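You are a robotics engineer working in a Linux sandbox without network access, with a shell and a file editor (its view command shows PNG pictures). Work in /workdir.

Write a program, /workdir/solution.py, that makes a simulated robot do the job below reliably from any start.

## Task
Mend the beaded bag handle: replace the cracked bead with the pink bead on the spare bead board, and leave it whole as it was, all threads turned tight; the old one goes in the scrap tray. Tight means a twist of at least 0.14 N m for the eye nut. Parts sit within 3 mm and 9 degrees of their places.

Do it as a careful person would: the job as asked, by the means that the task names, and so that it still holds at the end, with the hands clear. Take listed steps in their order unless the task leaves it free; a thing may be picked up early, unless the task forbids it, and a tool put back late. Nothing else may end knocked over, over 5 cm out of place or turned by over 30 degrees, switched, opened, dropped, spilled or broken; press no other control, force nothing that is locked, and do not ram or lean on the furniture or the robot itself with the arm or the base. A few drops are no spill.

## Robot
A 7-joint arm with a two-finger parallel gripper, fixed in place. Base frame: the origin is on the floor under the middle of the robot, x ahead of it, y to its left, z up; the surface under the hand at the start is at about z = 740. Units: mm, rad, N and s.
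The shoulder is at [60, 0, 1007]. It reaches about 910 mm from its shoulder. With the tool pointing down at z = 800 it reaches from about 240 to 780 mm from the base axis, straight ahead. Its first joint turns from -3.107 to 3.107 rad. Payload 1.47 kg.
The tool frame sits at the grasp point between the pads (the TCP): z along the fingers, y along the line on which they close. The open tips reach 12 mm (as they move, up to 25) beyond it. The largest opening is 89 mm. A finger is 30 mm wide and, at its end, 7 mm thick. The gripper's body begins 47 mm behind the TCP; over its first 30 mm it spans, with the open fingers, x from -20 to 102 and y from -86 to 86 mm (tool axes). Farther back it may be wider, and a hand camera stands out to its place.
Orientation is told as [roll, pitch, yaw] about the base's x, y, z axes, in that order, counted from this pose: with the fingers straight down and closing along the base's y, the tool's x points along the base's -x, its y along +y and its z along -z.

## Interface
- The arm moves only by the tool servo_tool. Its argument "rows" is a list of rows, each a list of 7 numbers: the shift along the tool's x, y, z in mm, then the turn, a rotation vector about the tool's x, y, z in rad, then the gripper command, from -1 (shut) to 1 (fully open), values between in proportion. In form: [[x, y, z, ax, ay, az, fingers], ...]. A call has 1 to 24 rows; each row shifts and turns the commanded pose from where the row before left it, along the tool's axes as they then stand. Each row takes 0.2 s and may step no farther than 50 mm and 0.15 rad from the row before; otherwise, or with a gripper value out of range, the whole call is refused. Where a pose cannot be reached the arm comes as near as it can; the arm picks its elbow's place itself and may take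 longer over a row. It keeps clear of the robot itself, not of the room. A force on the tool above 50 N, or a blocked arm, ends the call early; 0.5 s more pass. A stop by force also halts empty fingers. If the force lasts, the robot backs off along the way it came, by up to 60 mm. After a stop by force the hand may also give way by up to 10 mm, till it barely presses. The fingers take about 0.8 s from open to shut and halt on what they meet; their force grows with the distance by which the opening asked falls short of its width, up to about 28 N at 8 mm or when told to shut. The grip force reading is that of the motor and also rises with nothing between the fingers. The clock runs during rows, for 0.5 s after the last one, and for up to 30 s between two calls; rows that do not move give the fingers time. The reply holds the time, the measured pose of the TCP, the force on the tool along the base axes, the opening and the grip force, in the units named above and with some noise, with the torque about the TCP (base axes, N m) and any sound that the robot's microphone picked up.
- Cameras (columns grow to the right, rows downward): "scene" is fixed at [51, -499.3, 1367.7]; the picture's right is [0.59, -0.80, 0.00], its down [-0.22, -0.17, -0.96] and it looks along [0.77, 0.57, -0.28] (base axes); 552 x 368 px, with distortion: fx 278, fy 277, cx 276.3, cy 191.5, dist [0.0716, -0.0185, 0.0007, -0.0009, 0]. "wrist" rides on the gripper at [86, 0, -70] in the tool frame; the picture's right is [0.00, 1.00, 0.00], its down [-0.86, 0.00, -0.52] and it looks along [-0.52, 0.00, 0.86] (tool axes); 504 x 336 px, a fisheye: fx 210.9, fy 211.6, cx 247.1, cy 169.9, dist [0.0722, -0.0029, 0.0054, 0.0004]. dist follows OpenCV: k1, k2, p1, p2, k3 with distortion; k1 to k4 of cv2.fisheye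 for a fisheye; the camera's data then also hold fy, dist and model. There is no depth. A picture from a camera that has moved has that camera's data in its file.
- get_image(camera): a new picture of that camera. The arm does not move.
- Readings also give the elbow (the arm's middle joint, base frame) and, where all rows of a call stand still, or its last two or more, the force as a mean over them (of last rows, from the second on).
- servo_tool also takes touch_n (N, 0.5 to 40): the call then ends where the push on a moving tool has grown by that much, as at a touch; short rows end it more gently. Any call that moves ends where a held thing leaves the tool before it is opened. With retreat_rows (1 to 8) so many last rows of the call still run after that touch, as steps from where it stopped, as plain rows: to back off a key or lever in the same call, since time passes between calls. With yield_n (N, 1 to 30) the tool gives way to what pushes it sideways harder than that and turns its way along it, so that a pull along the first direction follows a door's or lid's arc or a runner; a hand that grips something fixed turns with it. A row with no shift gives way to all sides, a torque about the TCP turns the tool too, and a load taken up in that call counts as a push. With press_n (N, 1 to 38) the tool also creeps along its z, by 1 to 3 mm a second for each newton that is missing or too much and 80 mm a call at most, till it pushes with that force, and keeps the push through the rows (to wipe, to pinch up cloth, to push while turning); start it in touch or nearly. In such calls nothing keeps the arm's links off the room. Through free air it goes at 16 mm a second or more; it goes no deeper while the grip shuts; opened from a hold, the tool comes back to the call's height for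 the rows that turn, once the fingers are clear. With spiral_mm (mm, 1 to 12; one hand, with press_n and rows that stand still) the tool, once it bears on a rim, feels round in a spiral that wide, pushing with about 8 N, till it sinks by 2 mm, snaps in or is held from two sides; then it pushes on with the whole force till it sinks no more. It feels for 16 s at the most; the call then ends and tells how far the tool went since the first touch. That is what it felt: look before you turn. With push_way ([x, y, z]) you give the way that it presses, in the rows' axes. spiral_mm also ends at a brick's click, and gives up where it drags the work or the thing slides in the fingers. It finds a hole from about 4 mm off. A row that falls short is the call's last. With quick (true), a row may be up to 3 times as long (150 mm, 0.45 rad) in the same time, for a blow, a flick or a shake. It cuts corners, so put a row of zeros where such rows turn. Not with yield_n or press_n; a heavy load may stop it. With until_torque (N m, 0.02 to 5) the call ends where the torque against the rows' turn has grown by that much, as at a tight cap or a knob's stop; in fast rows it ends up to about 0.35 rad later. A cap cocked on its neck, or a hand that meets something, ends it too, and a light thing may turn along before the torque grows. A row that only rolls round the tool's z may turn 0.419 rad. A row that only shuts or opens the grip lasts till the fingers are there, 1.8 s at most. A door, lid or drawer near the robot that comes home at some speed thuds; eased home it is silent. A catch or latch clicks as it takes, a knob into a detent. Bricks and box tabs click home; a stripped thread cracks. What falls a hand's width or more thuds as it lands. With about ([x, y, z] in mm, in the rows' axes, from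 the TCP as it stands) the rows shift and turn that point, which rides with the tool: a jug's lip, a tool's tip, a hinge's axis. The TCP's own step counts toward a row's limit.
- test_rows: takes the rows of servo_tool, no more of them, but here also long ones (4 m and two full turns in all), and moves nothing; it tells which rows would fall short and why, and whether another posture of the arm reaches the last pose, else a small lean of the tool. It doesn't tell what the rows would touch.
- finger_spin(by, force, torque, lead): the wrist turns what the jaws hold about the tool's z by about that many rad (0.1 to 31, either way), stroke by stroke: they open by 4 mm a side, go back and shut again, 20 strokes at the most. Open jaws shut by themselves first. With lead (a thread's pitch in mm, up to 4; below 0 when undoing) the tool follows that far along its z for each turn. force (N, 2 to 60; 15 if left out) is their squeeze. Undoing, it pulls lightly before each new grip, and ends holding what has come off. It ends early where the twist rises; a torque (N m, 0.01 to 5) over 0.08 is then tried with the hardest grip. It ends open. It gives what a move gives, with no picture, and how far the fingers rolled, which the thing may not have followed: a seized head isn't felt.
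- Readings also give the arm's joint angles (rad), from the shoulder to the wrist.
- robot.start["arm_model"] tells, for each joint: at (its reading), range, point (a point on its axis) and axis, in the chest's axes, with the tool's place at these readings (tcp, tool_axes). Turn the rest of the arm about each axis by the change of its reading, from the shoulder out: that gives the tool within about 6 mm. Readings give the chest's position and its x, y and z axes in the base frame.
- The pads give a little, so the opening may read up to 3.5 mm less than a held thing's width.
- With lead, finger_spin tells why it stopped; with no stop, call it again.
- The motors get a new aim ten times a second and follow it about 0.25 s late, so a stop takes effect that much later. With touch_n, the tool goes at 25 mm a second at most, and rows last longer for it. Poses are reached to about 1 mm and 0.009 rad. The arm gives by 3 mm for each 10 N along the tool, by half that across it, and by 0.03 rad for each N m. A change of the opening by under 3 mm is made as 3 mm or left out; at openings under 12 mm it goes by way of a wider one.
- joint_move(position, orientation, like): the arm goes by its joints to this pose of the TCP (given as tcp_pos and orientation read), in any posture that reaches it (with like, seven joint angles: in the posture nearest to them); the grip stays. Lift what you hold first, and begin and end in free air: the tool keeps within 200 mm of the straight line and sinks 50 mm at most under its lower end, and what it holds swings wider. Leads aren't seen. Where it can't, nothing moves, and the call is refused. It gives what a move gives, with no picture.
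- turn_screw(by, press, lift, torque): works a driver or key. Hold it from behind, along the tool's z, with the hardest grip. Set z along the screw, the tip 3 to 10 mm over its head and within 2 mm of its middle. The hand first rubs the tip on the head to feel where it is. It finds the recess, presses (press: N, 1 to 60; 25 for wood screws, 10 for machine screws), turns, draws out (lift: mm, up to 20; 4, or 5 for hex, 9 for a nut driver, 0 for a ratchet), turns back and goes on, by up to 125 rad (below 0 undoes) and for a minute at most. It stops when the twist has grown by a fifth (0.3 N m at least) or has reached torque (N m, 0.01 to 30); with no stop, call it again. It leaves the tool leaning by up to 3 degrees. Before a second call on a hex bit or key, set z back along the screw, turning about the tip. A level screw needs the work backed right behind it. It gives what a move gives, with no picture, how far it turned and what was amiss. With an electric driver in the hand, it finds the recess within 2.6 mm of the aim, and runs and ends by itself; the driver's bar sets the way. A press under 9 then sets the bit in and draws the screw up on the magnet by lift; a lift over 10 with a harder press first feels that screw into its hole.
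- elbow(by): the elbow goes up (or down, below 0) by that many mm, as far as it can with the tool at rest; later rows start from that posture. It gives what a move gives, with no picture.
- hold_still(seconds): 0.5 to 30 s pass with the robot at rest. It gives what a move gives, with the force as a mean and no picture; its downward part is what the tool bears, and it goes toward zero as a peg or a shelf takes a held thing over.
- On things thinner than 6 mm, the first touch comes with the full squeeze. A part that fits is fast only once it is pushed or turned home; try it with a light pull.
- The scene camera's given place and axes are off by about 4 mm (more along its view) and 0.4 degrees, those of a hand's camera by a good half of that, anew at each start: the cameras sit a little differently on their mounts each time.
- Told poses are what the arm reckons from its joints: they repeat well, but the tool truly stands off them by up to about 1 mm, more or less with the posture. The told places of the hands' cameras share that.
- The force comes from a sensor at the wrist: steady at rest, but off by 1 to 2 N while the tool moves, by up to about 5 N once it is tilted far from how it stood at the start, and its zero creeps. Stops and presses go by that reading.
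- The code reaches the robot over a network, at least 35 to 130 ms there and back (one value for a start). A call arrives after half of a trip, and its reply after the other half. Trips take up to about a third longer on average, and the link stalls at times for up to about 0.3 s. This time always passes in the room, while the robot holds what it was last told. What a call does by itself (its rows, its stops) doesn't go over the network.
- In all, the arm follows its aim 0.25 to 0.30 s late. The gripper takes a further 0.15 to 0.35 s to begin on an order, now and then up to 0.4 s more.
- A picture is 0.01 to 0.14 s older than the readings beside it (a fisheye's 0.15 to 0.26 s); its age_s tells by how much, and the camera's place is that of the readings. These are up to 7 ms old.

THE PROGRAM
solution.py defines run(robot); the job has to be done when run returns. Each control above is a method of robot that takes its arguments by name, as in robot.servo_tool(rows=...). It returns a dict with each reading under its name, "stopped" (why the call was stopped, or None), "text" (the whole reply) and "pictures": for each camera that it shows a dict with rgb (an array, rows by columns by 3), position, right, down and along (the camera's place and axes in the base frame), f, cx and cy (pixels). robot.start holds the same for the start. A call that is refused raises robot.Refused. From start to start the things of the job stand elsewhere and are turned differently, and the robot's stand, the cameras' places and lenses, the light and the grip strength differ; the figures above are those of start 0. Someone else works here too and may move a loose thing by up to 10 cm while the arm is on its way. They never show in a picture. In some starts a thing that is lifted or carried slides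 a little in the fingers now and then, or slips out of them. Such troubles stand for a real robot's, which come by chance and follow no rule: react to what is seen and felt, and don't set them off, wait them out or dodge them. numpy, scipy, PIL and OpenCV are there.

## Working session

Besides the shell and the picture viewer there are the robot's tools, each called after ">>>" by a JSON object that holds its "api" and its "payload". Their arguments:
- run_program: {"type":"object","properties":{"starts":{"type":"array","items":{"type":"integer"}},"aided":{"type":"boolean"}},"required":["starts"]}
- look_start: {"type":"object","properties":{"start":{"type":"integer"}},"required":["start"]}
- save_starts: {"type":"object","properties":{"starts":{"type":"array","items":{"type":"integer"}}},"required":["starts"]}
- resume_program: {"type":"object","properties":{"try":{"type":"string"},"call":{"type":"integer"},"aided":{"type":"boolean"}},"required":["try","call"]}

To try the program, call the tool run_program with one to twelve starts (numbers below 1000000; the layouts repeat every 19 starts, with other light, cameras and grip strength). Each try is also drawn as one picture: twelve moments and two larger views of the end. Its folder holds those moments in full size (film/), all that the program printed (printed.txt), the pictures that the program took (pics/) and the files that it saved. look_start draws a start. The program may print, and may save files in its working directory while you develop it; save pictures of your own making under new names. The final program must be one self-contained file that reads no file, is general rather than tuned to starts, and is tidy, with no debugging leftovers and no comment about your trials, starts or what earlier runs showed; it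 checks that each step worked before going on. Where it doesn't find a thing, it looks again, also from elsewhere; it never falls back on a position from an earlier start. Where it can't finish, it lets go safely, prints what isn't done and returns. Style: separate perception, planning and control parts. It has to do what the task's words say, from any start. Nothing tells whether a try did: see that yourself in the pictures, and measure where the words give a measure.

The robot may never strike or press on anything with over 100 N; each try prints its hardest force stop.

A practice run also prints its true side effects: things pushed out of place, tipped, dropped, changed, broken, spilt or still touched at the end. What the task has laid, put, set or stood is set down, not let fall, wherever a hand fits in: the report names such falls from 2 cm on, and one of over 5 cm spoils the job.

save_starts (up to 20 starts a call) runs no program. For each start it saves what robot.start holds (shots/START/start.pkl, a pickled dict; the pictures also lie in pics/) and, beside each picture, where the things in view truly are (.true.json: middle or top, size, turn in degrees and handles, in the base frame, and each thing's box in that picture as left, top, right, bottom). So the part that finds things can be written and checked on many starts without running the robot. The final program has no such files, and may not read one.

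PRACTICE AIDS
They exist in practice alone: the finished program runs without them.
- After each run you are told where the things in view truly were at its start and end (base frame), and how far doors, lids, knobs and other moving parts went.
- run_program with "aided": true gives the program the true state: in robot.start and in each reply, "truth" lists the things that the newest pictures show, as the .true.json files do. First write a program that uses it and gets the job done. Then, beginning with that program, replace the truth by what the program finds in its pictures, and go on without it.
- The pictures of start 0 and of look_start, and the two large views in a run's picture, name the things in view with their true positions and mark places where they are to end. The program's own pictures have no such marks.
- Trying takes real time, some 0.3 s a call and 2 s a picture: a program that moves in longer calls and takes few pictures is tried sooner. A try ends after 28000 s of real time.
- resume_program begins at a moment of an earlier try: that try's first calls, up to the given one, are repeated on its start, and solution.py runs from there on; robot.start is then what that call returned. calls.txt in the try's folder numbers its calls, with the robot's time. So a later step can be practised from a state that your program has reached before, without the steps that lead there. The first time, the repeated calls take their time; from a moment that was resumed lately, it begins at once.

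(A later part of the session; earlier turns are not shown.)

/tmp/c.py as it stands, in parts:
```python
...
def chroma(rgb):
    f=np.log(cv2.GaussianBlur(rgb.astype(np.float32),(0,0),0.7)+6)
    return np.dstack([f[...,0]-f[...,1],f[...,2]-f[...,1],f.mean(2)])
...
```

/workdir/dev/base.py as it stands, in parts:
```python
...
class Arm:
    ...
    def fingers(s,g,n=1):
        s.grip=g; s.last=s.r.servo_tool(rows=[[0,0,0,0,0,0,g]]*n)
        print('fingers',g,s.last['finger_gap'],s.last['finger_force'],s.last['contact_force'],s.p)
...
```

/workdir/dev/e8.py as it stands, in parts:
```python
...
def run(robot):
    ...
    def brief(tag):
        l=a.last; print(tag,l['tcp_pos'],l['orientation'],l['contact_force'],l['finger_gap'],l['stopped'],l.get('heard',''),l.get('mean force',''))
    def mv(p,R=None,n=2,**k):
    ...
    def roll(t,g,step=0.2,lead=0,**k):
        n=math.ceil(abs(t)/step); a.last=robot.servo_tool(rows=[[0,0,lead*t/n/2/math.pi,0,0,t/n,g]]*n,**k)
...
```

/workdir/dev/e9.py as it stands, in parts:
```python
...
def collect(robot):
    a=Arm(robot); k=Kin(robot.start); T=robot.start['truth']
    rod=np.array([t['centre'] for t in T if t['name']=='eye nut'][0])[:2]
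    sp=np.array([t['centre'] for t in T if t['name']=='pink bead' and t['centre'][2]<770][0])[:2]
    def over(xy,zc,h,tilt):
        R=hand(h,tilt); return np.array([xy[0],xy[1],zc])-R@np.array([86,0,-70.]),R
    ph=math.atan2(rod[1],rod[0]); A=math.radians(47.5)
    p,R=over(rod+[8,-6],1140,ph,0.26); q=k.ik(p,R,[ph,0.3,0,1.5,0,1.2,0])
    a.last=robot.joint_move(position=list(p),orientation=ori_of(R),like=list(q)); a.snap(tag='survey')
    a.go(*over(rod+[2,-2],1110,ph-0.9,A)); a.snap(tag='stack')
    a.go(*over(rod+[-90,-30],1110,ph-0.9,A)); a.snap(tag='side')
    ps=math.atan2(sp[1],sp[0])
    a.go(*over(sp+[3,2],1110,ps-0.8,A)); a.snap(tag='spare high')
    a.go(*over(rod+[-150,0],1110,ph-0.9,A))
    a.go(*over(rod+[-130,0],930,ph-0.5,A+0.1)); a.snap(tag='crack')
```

View /tmp/m2.png

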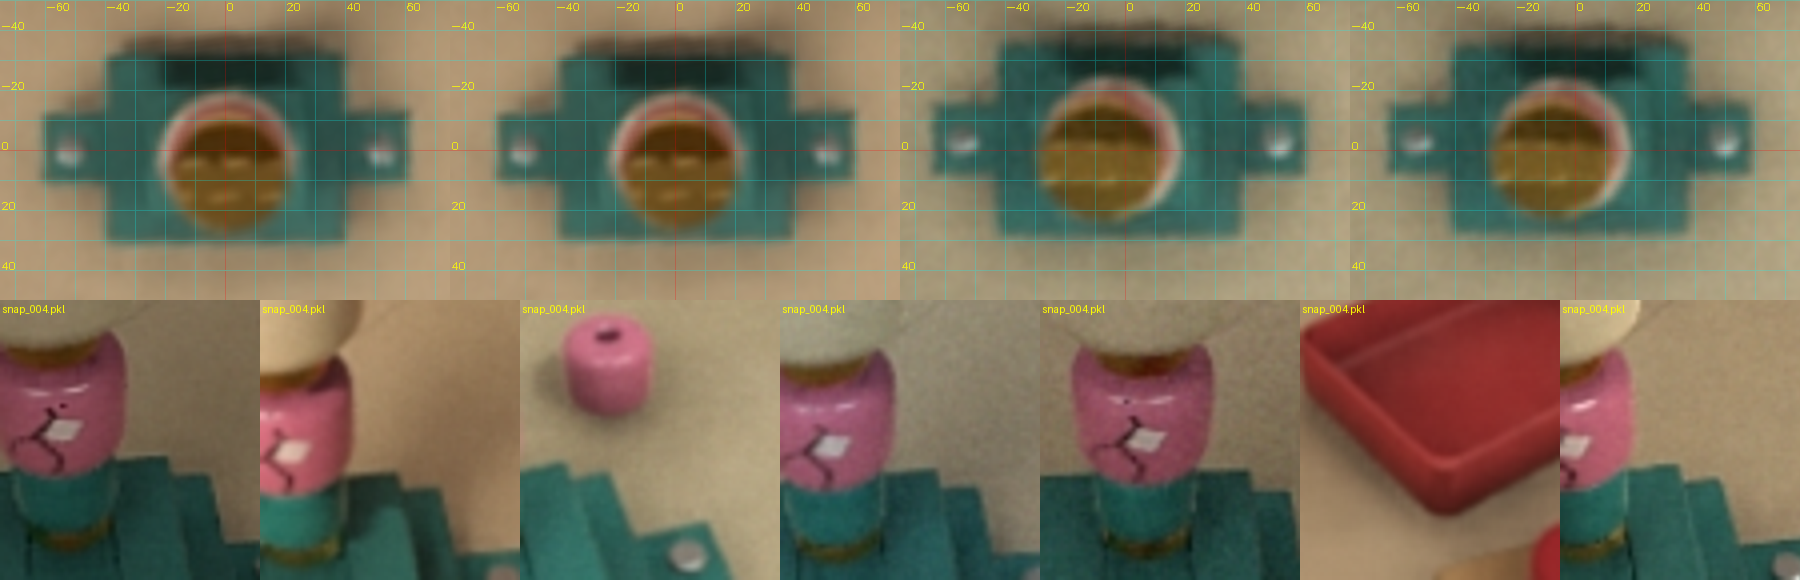

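```bash
mkdir -p /workdir/src && cd /workdir/src && cat > 0_head.py <<'E'
"""Mend the beaded bag handle.

The handle stands upright in a jig. The program unscrews its eye nut, parks the beads that sit
above the cracked one, sets the cracked bead in the scrap tray, threads the spare and the parked
beads back on in their old order, and tightens the nut.

Beads are pinched with the lower corner of the leaning fingers. The rod then passes in front of
the hand, and the wrist camera looks straight down the bead's hole.

Units are mm, rad, N and N m, in the base frame unless a name says otherwise.
"""
import math
from dataclasses import dataclass, replace

import cv2
import numpy as np
from scipy.optimize import minimize
from scipy.spatial.transform import Rotation


# ======================================================================================
# The things of the job, and the hand
# ======================================================================================

@dataclass(frozen=True)
class Kind:
    """A round part of the handle. For the eye nut this is its body, without the eye."""
    name: str
    colour: str
    radius: float
    height: float
    bevel: float


TEAL = Kind("teal bead", "teal", 11.0, 20.0, 3.0)
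PINK = Kind("pink bead", "pink", 13.5, 24.0, 4.0)
CREAM = Kind("cream bead", "cream", 16.0, 32.0, 5.0)
SPACER = Kind("spacer bead", "gold", 9.0, 9.0, 3.0)
NUT = Kind("eye nut", "gold", 11.0, 15.0, 1.0)

BEAD_ORDER = (TEAL, PINK, SPACER, CREAM, SPACER, PINK, TEAL)   # from the foot up, as on the leaflet
HOLE_RADIUS = 3.9
ROD_RADIUS = 3.0
NUT_HEIGHT = 36.0
EYE_WIDTH, EYE_THICKNESS = 20.0, 6.0
THREAD_PITCH = 1.0
THREAD_LEAD_IN = 4.0          # the nut slips this far over the rod before its thread bites

ROUGH_TABLE_Z = 740.0         # refined by touch
FIRST_BEAD_LEVEL = 39.0       # these three are heights above the table
ROD_TIP_LEVEL = 187.0
HANDLE_TOP_LEVEL = 213.0


@dataclass(frozen=True)
class Shape:
    """A flat thing on the table, made of centred blocks (length, width, height)."""
    colours: tuple
    blocks: tuple
    floor: float = None       # height of the inner floor, for a tray


JIG = Shape(("teal",), ((80, 60, 16), (120, 22, 10), (50, 40, 36)))
BEAD_TRAY = Shape(("grey",), ((220, 140, 12),), floor=4.0)
SCRAP_TRAY = Shape(("red",), ((110, 80, 25),), floor=4.0)
BOARD = Shape(("wood", "red", "blue"), ((180, 50, 12),))
TRAY_WALL = 4.0
BOARD_PEG_SPACING = 60.0


@dataclass(eq=False)
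class Part:
    """One part and where it was last known to be."""
    kind: Kind
    name: str
    xy: np.ndarray = None     # its middle; None while it is on the rod or in the hand
    floor: float = None       # height of what it rests on
    lying: bool = False
    angle: float = 0.0        # lying: the way from its foot to its top; upright nut: its eye's plane


@dataclass(frozen=True, eq=False)
class Footprint:
    """A Shape at a place on the table."""
    shape: Shape
    xy: np.ndarray
    yaw: float

    def to_base(self, local):
        return self.xy + np.asarray(local, float) @ plane_turn(self.yaw).T

    def depth(self, xy, block=0):
        """How far points lie inside the outline of a block (below 0: outside)."""
        local = (np.asarray(xy, float) - self.xy) @ plane_turn(self.yaw)
        return (np.array(self.shape.blocks[block][:2]) / 2 - np.abs(local)).min(axis=-1)


UP = np.array([0.0, 0.0, 1.0])
FULL_GAP = 88.8
FINGER_TIP = 24.8                                  # beyond the TCP, with the fingers on a bead
CAMERA = np.array([86.0, 0.0, -70.0])              # these four are points in the tool frame
LOW_CORNER = np.array([-15.0, 0.0, FINGER_TIP])
HIGH_CORNER = np.array([15.0, 0.0, FINGER_TIP])
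TIP_MIDDLE = np.array([0.0, 0.0, FINGER_TIP])
LEAN = math.atan2(CAMERA[0] - LOW_CORNER[0], LOW_CORNER[2] - CAMERA[2])   # camera above LOW_CORNER
FINGERS_DOWN = np.diag([-1.0, 1.0, -1.0])


def wrap(angle):
    return (angle + math.pi) % (2 * math.pi) - math.pi


def bearing(xy):
    return math.atan2(xy[1], xy[0])


def direction(angle):
    return np.array([math.cos(angle), math.sin(angle)])


def plane_turn(angle):
    return np.column_stack([direction(angle), direction(angle + math.pi / 2)])


def at(xy, z):
    """Points of the plane, raised to height z."""
    xy = np.asarray(xy, float)
    return np.concatenate([xy, np.full(xy.shape[:-1] + (1,), float(z))], axis=-1)


def circle(radius, count=24):
    angles = np.linspace(0, 2 * math.pi, count, endpoint=False)
    return radius * np.column_stack([np.cos(angles), np.sin(angles)])


def grid(half_x, half_y, step):
    """Points that fill a centred rectangle, its edges included."""
    xs, ys = (np.linspace(-half, half, 1 + math.ceil(2 * half / step)) for half in (half_x, half_y))
    return np.stack(np.meshgrid(xs, ys), axis=-1).reshape(-1, 2)


def tool_axes(orientation):
    return Rotation.from_euler("xyz", orientation).as_matrix() @ FINGERS_DOWN


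def tip_reach(gap):
    """How far the finger tips reach beyond the TCP; they swing on links 55 mm long."""
    return math.sqrt(55.0 ** 2 - (gap / 2 - 8.9) ** 2) - 30.04


def hand_boxes(gap):
    """The hand as boxes (low corner, high corner) in the tool frame."""
    tip, side = tip_reach(gap), gap / 2
    finger = [((-15, side, tip - 56), (15, side + 7, tip)),
              ((-8, side, tip - 56), (8, side + 13, tip - 16)),
              ((-15, side, tip - 62), (15, side + 20, tip - 33)),
              ((-15, 0, -95), (15, min(side + 50, 86), tip - 55))]
    mirrored = [((low[0], -high[1], low[2]), (high[0], -low[1], high[2])) for low, high in finger]
    body = [((-28, -56, -85), (28, 56, -42)),
            ((-38, -56, -150), (38, 56, -85)),
            ((-58, -16, -118), (-28, 16, -75)),
            ((-42, -56, -295), (42, 56, -150)),
            ((36, -16, -125), (113, 16, -61))]     # the camera on its stalk comes last
    return np.array(finger + mirrored + body, float)


E
cat > 1_perception.py <<'E'
# ======================================================================================
# Perception
# ======================================================================================

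# Hue (degrees), hue tolerance and saturation range of the log colour ratios, taken
# relative to the table top so that the light's and the camera's cast drop out.
COLOURS = {
    "pink": (39, 12, 0.25, 9.0),
    "red": (13, 12, 0.35, 9.0),
    "teal": (170, 20, 0.22, 9.0),
    "gold": (-75, 20, 0.28, 9.0),
    "blue": (122, 15, 0.40, 9.0),
    "grey": (121, 24, 0.11, 0.34),
    "wood": (-63, 24, 0.06, 0.26),
    "cream": (0, 180, 0.0, 0.08),      # the table's own tint
}


class View:
    """One wrist picture: its geometry, its colours and which pixels the hand leaves free."""

    def __init__(self, picture, readings, mount_error=np.zeros(3), tint=None):
        self.picture = picture
        self.tcp = np.array(readings["tcp_pos"], float)
        self.tool = tool_axes(readings["orientation"])
        self.gap = readings["finger_gap"]
        self.eye = np.array(picture["position"], float) + self.tool @ mount_error
        self.axes = np.column_stack([picture["right"], picture["down"], picture["along"]])
        smooth = cv2.GaussianBlur(picture["rgb"].astype(np.float32), (0, 0), 0.7)
        logs = np.log(smooth + 6.0)
        self.light = logs.mean(axis=2)
        self.free = self._free_pixels()
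        ratios = np.dstack([logs[..., 0] - logs[..., 1], logs[..., 2] - logs[..., 1]])
        self.tint = self._commonest(ratios) if tint is None else tint
        self.chroma = (ratios - self.tint).astype(np.float32)
        self.looks = np.dstack([self.chroma, 0.4 * self.light])

    def project(self, points):
        x, y, z = np.moveaxis((np.asarray(points, float) - self.eye) @ self.axes, -1, 0)
        off_axis = np.hypot(x, y) + 1e-9
        theta = np.arctan2(off_axis, z)
        scale = theta * np.polyval([*self.picture["dist"][3::-1], 1.0], theta ** 2) / off_axis
        return np.stack([self.picture["cx"] + self.picture["f"] * scale * x,
                         self.picture["cy"] + self.picture["fy"] * scale * y], axis=-1)

    @staticmethod
    def read(image, pixels):
        """An image's values at sub-pixel places; 0 outside it."""
        maps = np.ascontiguousarray(pixels, np.float32).reshape(-1, pixels.shape[-2], 2)
        values = cv2.remap(image, maps, None, cv2.INTER_LINEAR)
        return values.reshape(pixels.shape[:-1] + image.shape[2:])

    def sample(self, image, points):
        return self.read(image, self.project(points))

    def mask(self, *colours):
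        a, b = self.chroma[..., 0], self.chroma[..., 1]
        hue, saturation = np.degrees(np.arctan2(b, a)), np.hypot(a, b)
        found = np.zeros(hue.shape, bool)
        for colour in colours:
            middle, tolerance, least, most = COLOURS[colour]
            found |= ((np.abs((hue - middle + 180) % 360 - 180) <= tolerance)
                      & (saturation >= least) & (saturation <= most))
        return found.astype(np.float32)

    def hide(self, points):
        """Leave out the pixels that a convex body covers."""
        self._cover(self.free, points)

    def _cover(self, image, points):
        hull = cv2.convexHull(np.round(self.project(points)).astype(np.int32))
        cv2.fillConvexPoly(image, hull, 0.0)

    def _free_pixels(self):
        rows, columns = np.indices(self.light.shape)
        from_middle = np.hypot(columns - self.picture["cx"], rows - self.picture["cy"])
        free = (from_middle < 1.13 * self.picture["f"]).astype(np.float32)
        corners = np.indices((2, 2, 2)).reshape(3, -1).T
        for low, high in hand_boxes(self.gap)[:9]:
            self._cover(free, self.tcp + (low + corners * (high - low)) @ self.tool.T)
        return cv2.erode(free, np.ones((3, 3)))

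    def _commonest(self, ratios):
        """The commonest tint in the picture, which is that of the table top."""
        values = ratios[self.free > 0][::7]
        tint = np.median(values, axis=0)
        for window in (0.12, 0.06, 0.04, 0.03):
            near = values[np.linalg.norm(values - tint, axis=1) < window]
            if len(near):
                tint = np.median(near, axis=0)
        return tint


class Plan:
    """A view laid flat on a level plane: a square map around a point."""

    def __init__(self, view, middle, half_size, z, cell):
        steps = np.arange(-half_size, half_size + cell / 2, cell)
        self.cell = cell
        self.xy = np.asarray(middle) + np.stack(np.meshgrid(steps, steps), axis=-1)
        self.pixels = view.project(at(self.xy, z))
        self.seen = (view.read(view.free, self.pixels) > 0.5).astype(np.float32)

    def offsets(self, reach):
        count = math.ceil(reach / self.cell)
        steps = np.arange(-count, count + 1) * self.cell
        return np.stack(np.meshgrid(steps, steps), axis=-1)

    def mean(self, image, region, least_seen=0.6):
        """An image's mean over a region centred on each cell, and the share of it in sight."""
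        kernel = (region / region.sum()).astype(np.float32)
        total, share = (cv2.filter2D(layer, -1, kernel, borderType=cv2.BORDER_CONSTANT)
                        for layer in (View.read(image, self.pixels) * self.seen, self.seen))
        return total / np.maximum(share, least_seen), share


def find_mount_error(view):
    """The wrist camera's offset from its told place (tool frame), from the finger tips' edges."""
    tip, side = tip_reach(view.gap), view.gap / 2
    along = np.linspace(0.1, 0.9, 12)[:, None]
    points, outward = [], []
    for y in (side, -side):
        corner = np.array([-15.0, y, tip])
        for end, normal in (([15.0, y, tip], [0, 0, 1.0]), ([-15.0, y, tip - 25], [-1.0, 0, 0])):
            points.append(corner + along * (np.array(end) - corner))
            outward.append(np.tile(normal, (len(along), 1)))
    points, outward = np.vstack(points), np.vstack(outward)
    brightness = np.exp(view.light)

    def pixels(local):
        return view.project(view.tcp + local @ view.tool.T)

    tangents = np.gradient(pixels(points).reshape(4, -1, 2), axis=1).reshape(-1, 2)
    normals = tangents[:, ::-1] * [1, -1] / np.linalg.norm(tangents, axis=1, keepdims=True)
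    normals *= np.sign(((pixels(points + outward) - pixels(points)) * normals).sum(axis=1))[:, None]

    def sharpness(errors):
        edge = pixels(points - np.asarray(errors)[..., None, :])
        step = view.read(brightness, edge + normals) - view.read(brightness, edge - normals)
        return step.mean(axis=-1)

    coarse = (np.indices((13, 13, 13)).reshape(3, -1).T - 6) * 0.9
    first = coarse[np.argmax(sharpness(coarse))]
    simplex = first + np.vstack([np.zeros(3), 0.6 * np.eye(3)])
    return minimize(lambda error: -sharpness(error), first, method="Nelder-Mead",
                    options={"initial_simplex": simplex, "xatol": 0.03, "fatol": 1.0}).x


def find_shape(view, shape, table_z, near, reach, least_score=0.5):
    """The Footprint of a flat thing within reach of a point, or None."""
    length, _, height = shape.blocks[0]
    size = max(block[0] for block in shape.blocks) / 2 + 20
    mask = view.mask(*shape.colours)

    def best(middle, within, cell, yaws):
        plan = Plan(view, middle, within + size, table_z + 0.75 * height, cell)
        offsets = plan.offsets(math.hypot(size, shape.blocks[0][1] / 2 + 12))
        allowed = np.linalg.norm(plan.xy - middle, axis=-1) <= within
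        results = []
        for yaw in yaws:
            placed = Footprint(shape, np.zeros(2), yaw)
            depth = np.max([placed.depth(offsets, i) for i in range(len(shape.blocks))], axis=0)
            body = np.clip(depth / cell + 0.5, 0, 1)
            border = np.clip(14 / cell - np.abs(depth) / cell, 0, 1)
            whole, _ = plan.mean(mask, body, least_seen=0.35)
            inside, _ = plan.mean(mask, border * body)
            outside, share = plan.mean(mask, border * (1 - body), least_seen=0.3)
            score = ((inside + whole) / 2 - outside) * allowed * (share > 0.3)
            cell_index = np.unravel_index(np.argmax(score), score.shape)
            results.append((score[cell_index], Footprint(shape, plan.xy[cell_index], yaw)))
        return max(results, key=lambda result: result[0])

    _, rough = best(np.asarray(near, float), reach, 4.0, np.radians(np.arange(0, 180, 6)))
    score, fine = best(rough.xy, 7.0, max(1.0, length / 120), rough.yaw + np.radians(np.arange(-5, 6)))
    return fine if score >= least_score else None


def find_paper(view, table_z, near, reach, bead_tray):
    """Obstacle points for the leaflet: a wide, pale area that is taken to rise from its edge."""
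    plan = Plan(view, near, reach, table_z, 8.0)
    pale = view.read(view.mask("grey"), plan.pixels) * plan.seen > 0.5
    if bead_tray is not None:
        pale &= bead_tray.depth(plan.xy) < -25
    pale = cv2.morphologyEx(pale.astype(np.uint8), cv2.MORPH_OPEN, np.ones((4, 4)))
    pale = cv2.morphologyEx(pale, cv2.MORPH_CLOSE, np.ones((15, 15)))
    inward = cv2.distanceTransform(pale, cv2.DIST_L2, 3) * plan.cell
    return np.column_stack([plan.xy[pale > 0], table_z + np.minimum(2 * inward[pale > 0], 265)])


def find_candidates(view, kind, floor, near, reach):
    """Places within reach of a point that look like a part of this kind, the likeliest first."""
    plan = Plan(view, near, reach + 30, floor + kind.height / 2, 2.0)
    distance = np.linalg.norm(plan.offsets(kind.radius + 12), axis=-1)
    disc = (distance <= kind.radius - 1) * 1.0
    ring = ((distance >= kind.radius + 4) & (distance <= kind.radius + 11)) * 1.0
    mask = view.mask(kind.colour)
    filled, share = plan.mean(mask, disc)
    score = filled - plan.mean(mask, ring, least_seen=0.3)[0]
    if kind is CREAM:                  # on the table it stands out by its brightness alone
        brighter = plan.mean(view.light, disc, 0.1)[0] - plan.mean(view.light, ring, 0.1)[0]
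        score = np.maximum(score, np.minimum(4 * brighter, 1) * filled * (filled > 0.6))
    distance = np.linalg.norm(plan.xy - near, axis=-1)
    score *= (share > 0.5) & (distance <= reach)
    ranks = score - distance / 1500
    places = []
    while len(places) < 6:
        cell_index = np.unravel_index(np.argmax(np.where(score > 0.25, ranks, -9)), score.shape)
        if score[cell_index] <= 0.25:
            break
        places.append(plan.xy[cell_index])
        score[np.linalg.norm(plan.xy - places[-1], axis=-1) < 1.6 * kind.radius] = 0
    return places


def part_frame(part):
    """A resting part's foot (the middle of its lower face) and the way from there to its top."""
    if not part.lying:
        return at(part.xy, part.floor), UP
    axis = at(direction(part.angle), 0)
    return at(part.xy, part.floor + part.kind.radius) - axis * part.kind.height / 2, axis


def ring_around(middle, axis, radius):
    first = np.cross(axis, [0.3, 0.5, 0.81])
    first /= np.linalg.norm(first)
    return middle + circle(radius) @ np.array([first, np.cross(axis, first)])


def body_points(kind, foot, axis):
    """Points on a part's surface whose hull is its outline."""
    profile = [(level, kind.radius - inset)
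               for rise, inset in ((0, kind.bevel), (0.3 * kind.bevel, 0.3 * kind.bevel), (kind.bevel, 0))
               for level in (rise, kind.height - rise)]
    if kind is NUT:
        profile.append((NUT_HEIGHT, 0.35 * EYE_WIDTH))
    return np.vstack([ring_around(foot + level * axis, axis, radius) for level, radius in profile])


class Outline:
    """The outline of a convex body in a view, scored for small level shifts of the body."""

    def __init__(self, view, points, count=40):
        self.view = view
        hull = cv2.convexHull(view.project(points).astype(np.float32))[:, 0].astype(float)
        closed = np.vstack([hull, hull[:1]])
        run = np.r_[0, np.cumsum(np.linalg.norm(np.diff(closed, axis=0), axis=1))]
        places = np.linspace(0, run[-1], count, endpoint=False)
        self.pixels = np.column_stack([np.interp(places, run, closed[:, i]) for i in (0, 1)])
        tangents = np.roll(self.pixels, -1, axis=0) - np.roll(self.pixels, 1, axis=0)
        normals = tangents[:, ::-1] * [1, -1] / (np.linalg.norm(tangents, axis=1, keepdims=True) + 1e-9)
        self.normals = normals * np.sign(((self.pixels - self.pixels.mean(axis=0)) * normals).sum())
        middle = points.mean(axis=0)
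        self.per_mm = view.project(middle + np.eye(3)[:2]) - view.project(middle)

    def _across(self, image, shifts, half_width):
        pixels = self.pixels + (shifts @ self.per_mm)[:, None, :]
        step = half_width * self.normals
        seen = self.view.read(self.view.free, pixels)
        weights = seen / np.maximum(seen.sum(axis=1, keepdims=True), 0.5 * seen.shape[1])
        return self.view.read(image, pixels - step) - self.view.read(image, pixels + step), weights

    def sharpness(self, shifts):
        """How clear an edge runs all along the outline."""
        change, weights = self._across(self.view.looks, shifts, 1.0)
        return (np.log1p(np.linalg.norm(change, axis=-1) / 0.1) * weights).sum(axis=1)

    def contrast(self, image, shifts, half_width=2.0):
        """How much higher an image is just inside the outline than just outside."""
        change, weights = self._across(image, shifts, half_width)
        return (change * weights).sum(axis=1)


def hole_outline(view, kind, foot, axis):
    """The outline of the bead's hole on the face that is turned to the camera, if one is."""
    for face, normal in ((foot + kind.height * axis, axis), (foot, -axis)):
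        sight = view.eye - face
        if kind is not NUT and sight @ normal > 0.3 * np.linalg.norm(sight):
            return Outline(view, ring_around(face, axis, HOLE_RADIUS), 16)
    return None


def best_shift(score, reach):
    """The level shift within reach that scores highest, and that score."""
    shift = np.zeros(2)
    for half, step in ((reach, 0.7), (0.8, 0.16)):
        shifts = shift + grid(half, half, step)
        scores = score(shifts)
        shift = shifts[np.argmax(scores)]
    return shift, float(scores.max())


def fit_body(views, masks, kind, foot, axis, reach):
    """Slide a part's model until it matches the views; gives the level shift and the match."""
    models = [(Outline(view, body_points(kind, foot, axis)), hole_outline(view, kind, foot, axis), mask)
              for view, mask in zip(views, masks)]

    def score(shifts):
        return np.mean([outline.sharpness(shifts) + 0.5 * outline.contrast(mask, shifts)
                        + (0 if hole is None else 0.5 * hole.sharpness(shifts))
                        for outline, hole, mask in models], axis=0)

    return best_shift(score, reach)


def fit_part(views, part, reach, angles=None):
    """The part's best place (and angle, out of the given ones), and how well it matches there."""
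    masks = [view.mask(part.kind.colour) for view in views]
    results = []
    for angle in [part.angle] if angles is None else angles:
        trial = replace(part, angle=angle)
        shift, match = fit_body(views, masks, part.kind, *part_frame(trial), reach)
        results.append((replace(trial, xy=part.xy + shift), match))
    return max(results, key=lambda result: result[1])


def fit_lying(views, part):
    span = 360 if part.kind is NUT else 180
    rough, _ = fit_part(views, replace(part, lying=True), 12.0, np.radians(np.arange(0, span, 10)))
    return fit_part(views, rough, 2.0, rough.angle + np.radians(np.arange(-8, 9, 2)))


def colour_share(view, kind, foot, axis=UP):
    """The share of a part's upper side that shows its colour."""
    if axis[2] > 0.5:
        radii = np.linspace(HOLE_RADIUS + 1.5, kind.radius - 1.5, 3)
        points = np.vstack([ring_around(foot + kind.height * axis, axis, radius) for radius in radii])
    else:
        across = grid(0.35 * kind.height, 0.6 * kind.radius, 2.0) @ np.array([axis, np.cross(UP, axis)])
        points = foot + axis * kind.height / 2 + 0.8 * kind.radius * UP + across
    seen = view.sample(view.free, points)
    return float((view.sample(view.mask(kind.colour), points) * seen).sum() / max(seen.sum(), 10))


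def hole_darkness(view, part):
    """How much darker an upright bead's hole is than the face around it."""
    top = at(part.xy, part.floor + part.kind.height)
    hole, face = (view.sample(view.light, ring_around(top, UP, radius)) for radius in (1.5, HOLE_RADIUS + 2.5))
    return float(np.median(face) - np.median(hole))


def fit_rod_tip(view, xy, tip_z):
    """The middle of the rod's tip as seen from above, and how clear its edge is."""
    outline = Outline(view, at(xy + circle(ROD_RADIUS), tip_z - 1.0), 24)
    shift, match = best_shift(outline.sharpness, 2.5)
    return xy + shift, match


def crack_strength(view, xy, level):
    """How strongly thin dark lines mark the side of a pink bead that faces the camera."""
    arcs, rises = np.meshgrid(np.arange(-13, 13.1, 0.5), np.arange(4, 17.1, 0.5))
    angles = bearing(view.eye[:2] - xy) + arcs / PINK.radius
    points = np.dstack([xy[0] + PINK.radius * np.cos(angles), xy[1] + PINK.radius * np.sin(angles), level + rises])
    side = view.sample(view.light, points)
    side = np.minimum(side, cv2.morphologyEx(side, cv2.MORPH_OPEN, np.ones((7, 7))) + 0.05)   # no highlights
    lines = cv2.morphologyEx(side, cv2.MORPH_BLACKHAT, np.ones((9, 9)), borderType=cv2.BORDER_REPLICATE)
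    return float(np.percentile(lines, 95))


E
cat > /tmp/t1.py <<'E'
import pickle,time,glob,json
exec(open('/workdir/src/0_head.py').read()+open('/workdir/src/1_perception.py').read())
np.set_printoptions(precision=1,suppress=True,linewidth=220)
def L(f): return pickle.load(open(f,'rb'))
t=time.time()
for s in range(19):
    d=L(f'/workdir/shots/{s}/start.pkl'); v=View(d['pictures']['wrist'],d)
    T={t['name']:t for c in('scene','wrist') for t in json.load(open(f'/workdir/shots/{s}/pics/000_{c}.true.json'))['things']}
    j=find_shape(v,JIG,740,v.eye[:2],650,0.3)
    print(s,None if j is None else (j.xy-T['eye nut']['centre'][:2],round(math.degrees(j.yaw))),end='; ')
print(time.time()-t)
for st in (4,7,10,11,13,14,16):
    D=[L(f'/workdir/runs/012_start{st}/snap_{i:03d}.pkl') for i in range(5)]
    T={t['name']:t for d in D for t in d['truth'] if 'centre' in t and (t['name']!='pink bead' or t['centre'][2]<770)}
    rod=np.array(T['eye nut']['centre'][:2]); tint=View(D[0]['pic'],D[0]).tint
    es=[find_mount_error(View(d['pic'],d)) for d in D]; e=es[1]
    V=[View(d['pic'],d,e,tint) for d in D]
    o=[st,'mount',e,np.std(es,0)]
    for sh,n in ((JIG,'eye nut'),(BEAD_TRAY,'bead tray'),(SCRAP_TRAY,'scrap tray'),(BOARD,'spare bead board')):
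        f=find_shape(V[0],sh,740,rod,400); o+=[n[:5],None if f is None else (f.xy-T[n]['centre'][:2],round((math.degrees(f.yaw)-T[n]['yaw']+90)%180-90))]
    p,m=fit_part([V[1]],Part(NUT,'',rod+[2,1],917),6); o+=['\n    nut',p.xy-rod,round(m,2)]
    sp=np.array(T['pink bead']['centre'][:2]); o+=['cand',[c-sp for c in find_candidates(V[0],PINK,740,rod,400)]]
    p,m=fit_part([V[3]],Part(PINK,'',sp+[2,1],740),6); o+=['spare',p.xy-sp,round(m,2),round(hole_darkness(V[3],p),2),'crack',round(crack_strength(V[4],rod,799),2),round(crack_strength(V[2],rod,873),2)]
    print(*o)
print(time.time()-t)
E
python3 /tmp/t1.py | sed 's/array//g'
```

```text
0 (([-6.9, -7. ]), 91); 1 (([-4.4, -0.6]), 91); 2 (([-9., -1.]), 92); 3 (([-7.7, -5.5]), 91); 4 (([-7.9, -7. ]), 87); 5 (([-7.5,  1.2]), 91); 6 (([-6.7, -1.8]), 90); 7 (([-7.7, -2.3]), 89); 8 (([-14.8,   2.1]), 91); 9 (([-1.2,  0.5]), 91); 10 (([-12.8,  -1.3]), 92); 11 (([-7.6, -3.2]), 90); 12 (([-4.8, -4.8]), 90); 13 (([-7.4, -3.9]), 91); 14 (([-7.5,  4.5]), 45); 15 (([-7.1, -1.6]), 91); 16 (([-8.3, -8.8]), 89); 17 (([-7.5, -5.8]), 92); 18 (([-5.9, -5.1]), 89); 20.435787200927734
4 mount [-5.  -0.1  5.4] [0.5 0.6 0.1] eye n (([-1.,  1.]), 0) bead  (([ 0.3, -1.5]), 0) scrap (([0., 3.]), -1) spare (([0., 4.]), 0) 
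    nut [ 0.  -0.3] 2.21 cand [([-1.,  2.])] spare [1.2 0.7] 2.81 1.32 crack 0.27 0.02
7 mount [-1.4  0.8  1.6] [0.4 0.4 0.3] eye n (([0., 1.]), 0) bead  (([ 0.7, -1.5]), 0) scrap (([1., 2.]), 1) spare (([0. , 5.5]), 0) 
    nut [ 2.1 -0.1] 2.09 cand [([0., 1.])] spare [3.  1.2] 2.63 0.95 crack 0.21 0.01
10 mount [-3.7 -0.1  3.9] [0.4 0.2 0.1] eye n (([1., 1.]), 0) bead  (([2.5, 0.3]), 0) scrap (([1., 5.]), 0) spare (([-401.5,  256. ]), 0) 
    nut [1.2 1. ] 1.99 cand [([2., 1.])] spare [7.  4.5] 2.52 0.87 crack 0.21 0.01
11 mount [-3.   0.   3.9] [0.2 0.3 0.2] eye n (([-1.,  1.]), 0) bead  (([-1.5,  0.3]), 0) scrap (([-1.,  3.]), 1) spare (([0., 4.]), 0) 
    nut [ 1.5 -0.3] 2.12 cand [([-1.,  1.])] spare [1.5 1.3] 2.68 1.05 crack 0.2 0.02
13 mount [-4.3  1.5  6.8] [3.7 1.3 2.3] eye n (([0., 0.]), 0) bead  (([0.7, 0.3]), 0) scrap (([1., 0.]), 0) spare (([1.5, 4. ]), 0) 
    nut [ 0.  -0.3] 2.16 cand [([ 0., -1.])] spare [ 1.3 -0.3] 2.72 1.19 crack 0.25 0.03
14 mount [-0.1  0.3 -2.8] [0.2 0.2 0.2] eye n (([0., 0.]), 0) bead  (([-3.5, -2.5]), 0) scrap (([2., 1.]), 1) spare (([3.5, 1.5]), 0) 
    nut [ 1.2 -1.8] 2.01 cand [([-1.,  0.])] spare [-1.8 -1.3] 2.54 0.78 crack 0.1 0.04
16 mount [-4.4  1.2  1.1] [0.2 0.1 0.2] eye n (([0., 0.]), 0) bead  (([0.7, 0.3]), 0) scrap (([0., 1.]), 0) spare (([3. , 2.5]), -1) 
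    nut [ 1.3 -0.3] 2.22 cand [([0., 0.])] spare [ 2.2 -0.3] 1.99 -0.04 crack 0.16 0.03
43.59611940383911
```

```bash
cd /workdir; ls; ls src dev runs; cat src/0_head.py
```

```text
dev
pics
runs
shots
solution.py
src
start0
dev:
base.py
cam.py
e1.py
e2.py
e3.py
e4.py
e5.py
e6.py
e7.py
e8.py
e9.py
e_head.py
kin.py
kin_.py
mont.py

runs:
002_start0
003_start0
004_start2
005_start0
006_start0
007_start0
008_start0
009_start0
010_start0
011_start0
012_start10
012_start11
012_start13
012_start14
012_start16
012_start4
012_start7

src:
0_head.py
1_perception.py
"""Mend the beaded bag handle.

The handle stands upright in a jig. The program unscrews its eye nut, parks the beads that sit
above the cracked one, sets the cracked bead in the scrap tray, threads the spare and the parked
beads back on in their old order, and tightens the nut.

Beads are pinched with the lower corner of the leaning fingers. The rod then passes in front of
the hand, and the wrist camera looks straight down the bead's hole.

Units are mm, rad, N and N m, in the base frame unless a name says otherwise.
"""
import math
from dataclasses import dataclass, replace

import cv2
import numpy as np
from scipy.optimize import minimize
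from scipy.spatial.transform import Rotation


# ======================================================================================
# The things of the job, and the hand
# ======================================================================================

@dataclass(frozen=True)
class Kind:
    """A round part of the handle. For the eye nut this is its body, without the eye."""
    name: str
    colour: str
    radius: float
    height: float
    bevel: float


TEAL = Kind("teal bead", "teal", 11.0, 20.0, 3.0)
PINK = Kind("pink bead", "pink", 13.5, 24.0, 4.0)
CREAM = Kind("cream bead", "cream", 16.0, 32.0, 5.0)
SPACER = Kind("spacer bead", "gold", 9.0, 9.0, 3.0)
NUT = Kind("eye nut", "gold", 11.0, 15.0, 1.0)

BEAD_ORDER = (TEAL, PINK, SPACER, CREAM, SPACER, PINK, TEAL)   # from the foot up, as on the leaflet
HOLE_RADIUS = 3.9
ROD_RADIUS = 3.0
NUT_HEIGHT = 36.0
EYE_WIDTH, EYE_THICKNESS = 20.0, 6.0
THREAD_PITCH = 1.0
THREAD_LEAD_IN = 4.0          # the nut slips this far over the rod before its thread bites

ROUGH_TABLE_Z = 740.0         # refined by touch
FIRST_BEAD_LEVEL = 39.0       # these three are heights above the table
ROD_TIP_LEVEL = 187.0
HANDLE_TOP_LEVEL = 213.0


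@dataclass(frozen=True)
class Shape:
    """A flat thing on the table, made of centred blocks (length, width, height)."""
    colours: tuple
    blocks: tuple
    floor: float = None       # height of the inner floor, for a tray


JIG = Shape(("teal",), ((80, 60, 16), (120, 22, 10), (50, 40, 36)))
BEAD_TRAY = Shape(("grey",), ((220, 140, 12),), floor=4.0)
SCRAP_TRAY = Shape(("red",), ((110, 80, 25),), floor=4.0)
BOARD = Shape(("wood", "red", "blue"), ((180, 50, 12),))
TRAY_WALL = 4.0
BOARD_PEG_SPACING = 60.0


@dataclass(eq=False)
class Part:
    """One part and where it was last known to be."""
    kind: Kind
    name: str
    xy: np.ndarray = None     # its middle; None while it is on the rod or in the hand
    floor: float = None       # height of what it rests on
    lying: bool = False
    angle: float = 0.0        # lying: the way from its foot to its top; upright nut: its eye's plane


@dataclass(frozen=True, eq=False)
class Footprint:
    """A Shape at a place on the table."""
    shape: Shape
    xy: np.ndarray
    yaw: float

    def to_base(self, local):
        return self.xy + np.asarray(local, float) @ plane_turn(self.yaw).T

    def depth(self, xy, block=0):
        """How far points lie inside the outline of a block (below 0: outside)."""
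        local = (np.asarray(xy, float) - self.xy) @ plane_turn(self.yaw)
        return (np.array(self.shape.blocks[block][:2]) / 2 - np.abs(local)).min(axis=-1)


UP = np.array([0.0, 0.0, 1.0])
FULL_GAP = 88.8
FINGER_TIP = 24.8                                  # beyond the TCP, with the fingers on a bead
CAMERA = np.array([86.0, 0.0, -70.0])              # these four are points in the tool frame
LOW_CORNER = np.array([-15.0, 0.0, FINGER_TIP])
HIGH_CORNER = np.array([15.0, 0.0, FINGER_TIP])
TIP_MIDDLE = np.array([0.0, 0.0, FINGER_TIP])
LEAN = math.atan2(CAMERA[0] - LOW_CORNER[0], LOW_CORNER[2] - CAMERA[2])   # camera above LOW_CORNER
FINGERS_DOWN = np.diag([-1.0, 1.0, -1.0])


def wrap(angle):
    return (angle + math.pi) % (2 * math.pi) - math.pi


def bearing(xy):
    return math.atan2(xy[1], xy[0])


def direction(angle):
    return np.array([math.cos(angle), math.sin(angle)])


def plane_turn(angle):
    return np.column_stack([direction(angle), direction(angle + math.pi / 2)])


def at(xy, z):
    """Points of the plane, raised to height z."""
    xy = np.asarray(xy, float)
    return np.concatenate([xy, np.full(xy.shape[:-1] + (1,), float(z))], axis=-1)


def circle(radius, count=24):
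    angles = np.linspace(0, 2 * math.pi, count, endpoint=False)
    return radius * np.column_stack([np.cos(angles), np.sin(angles)])


def grid(half_x, half_y, step):
    """Points that fill a centred rectangle, its edges included."""
    xs, ys = (np.linspace(-half, half, 1 + math.ceil(2 * half / step)) for half in (half_x, half_y))
    return np.stack(np.meshgrid(xs, ys), axis=-1).reshape(-1, 2)


def tool_axes(orientation):
    return Rotation.from_euler("xyz", orientation).as_matrix() @ FINGERS_DOWN


def tip_reach(gap):
    """How far the finger tips reach beyond the TCP; they swing on links 55 mm long."""
    return math.sqrt(55.0 ** 2 - (gap / 2 - 8.9) ** 2) - 30.04


def hand_boxes(gap):
    """The hand as boxes (low corner, high corner) in the tool frame."""
    tip, side = tip_reach(gap), gap / 2
    finger = [((-15, side, tip - 56), (15, side + 7, tip)),
              ((-8, side, tip - 56), (8, side + 13, tip - 16)),
              ((-15, side, tip - 62), (15, side + 20, tip - 33)),
              ((-15, 0, -95), (15, min(side + 50, 86), tip - 55))]
    mirrored = [((low[0], -high[1], low[2]), (high[0], -low[1], high[2])) for low, high in finger]
    body = [((-28, -56, -85), (28, 56, -42)),
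            ((-38, -56, -150), (38, 56, -85)),
            ((-58, -16, -118), (-28, 16, -75)),
            ((-42, -56, -295), (42, 56, -150)),
            ((36, -16, -125), (113, 16, -61))]     # the camera on its stalk comes last
    return np.array(finger + mirrored + body, float)
```

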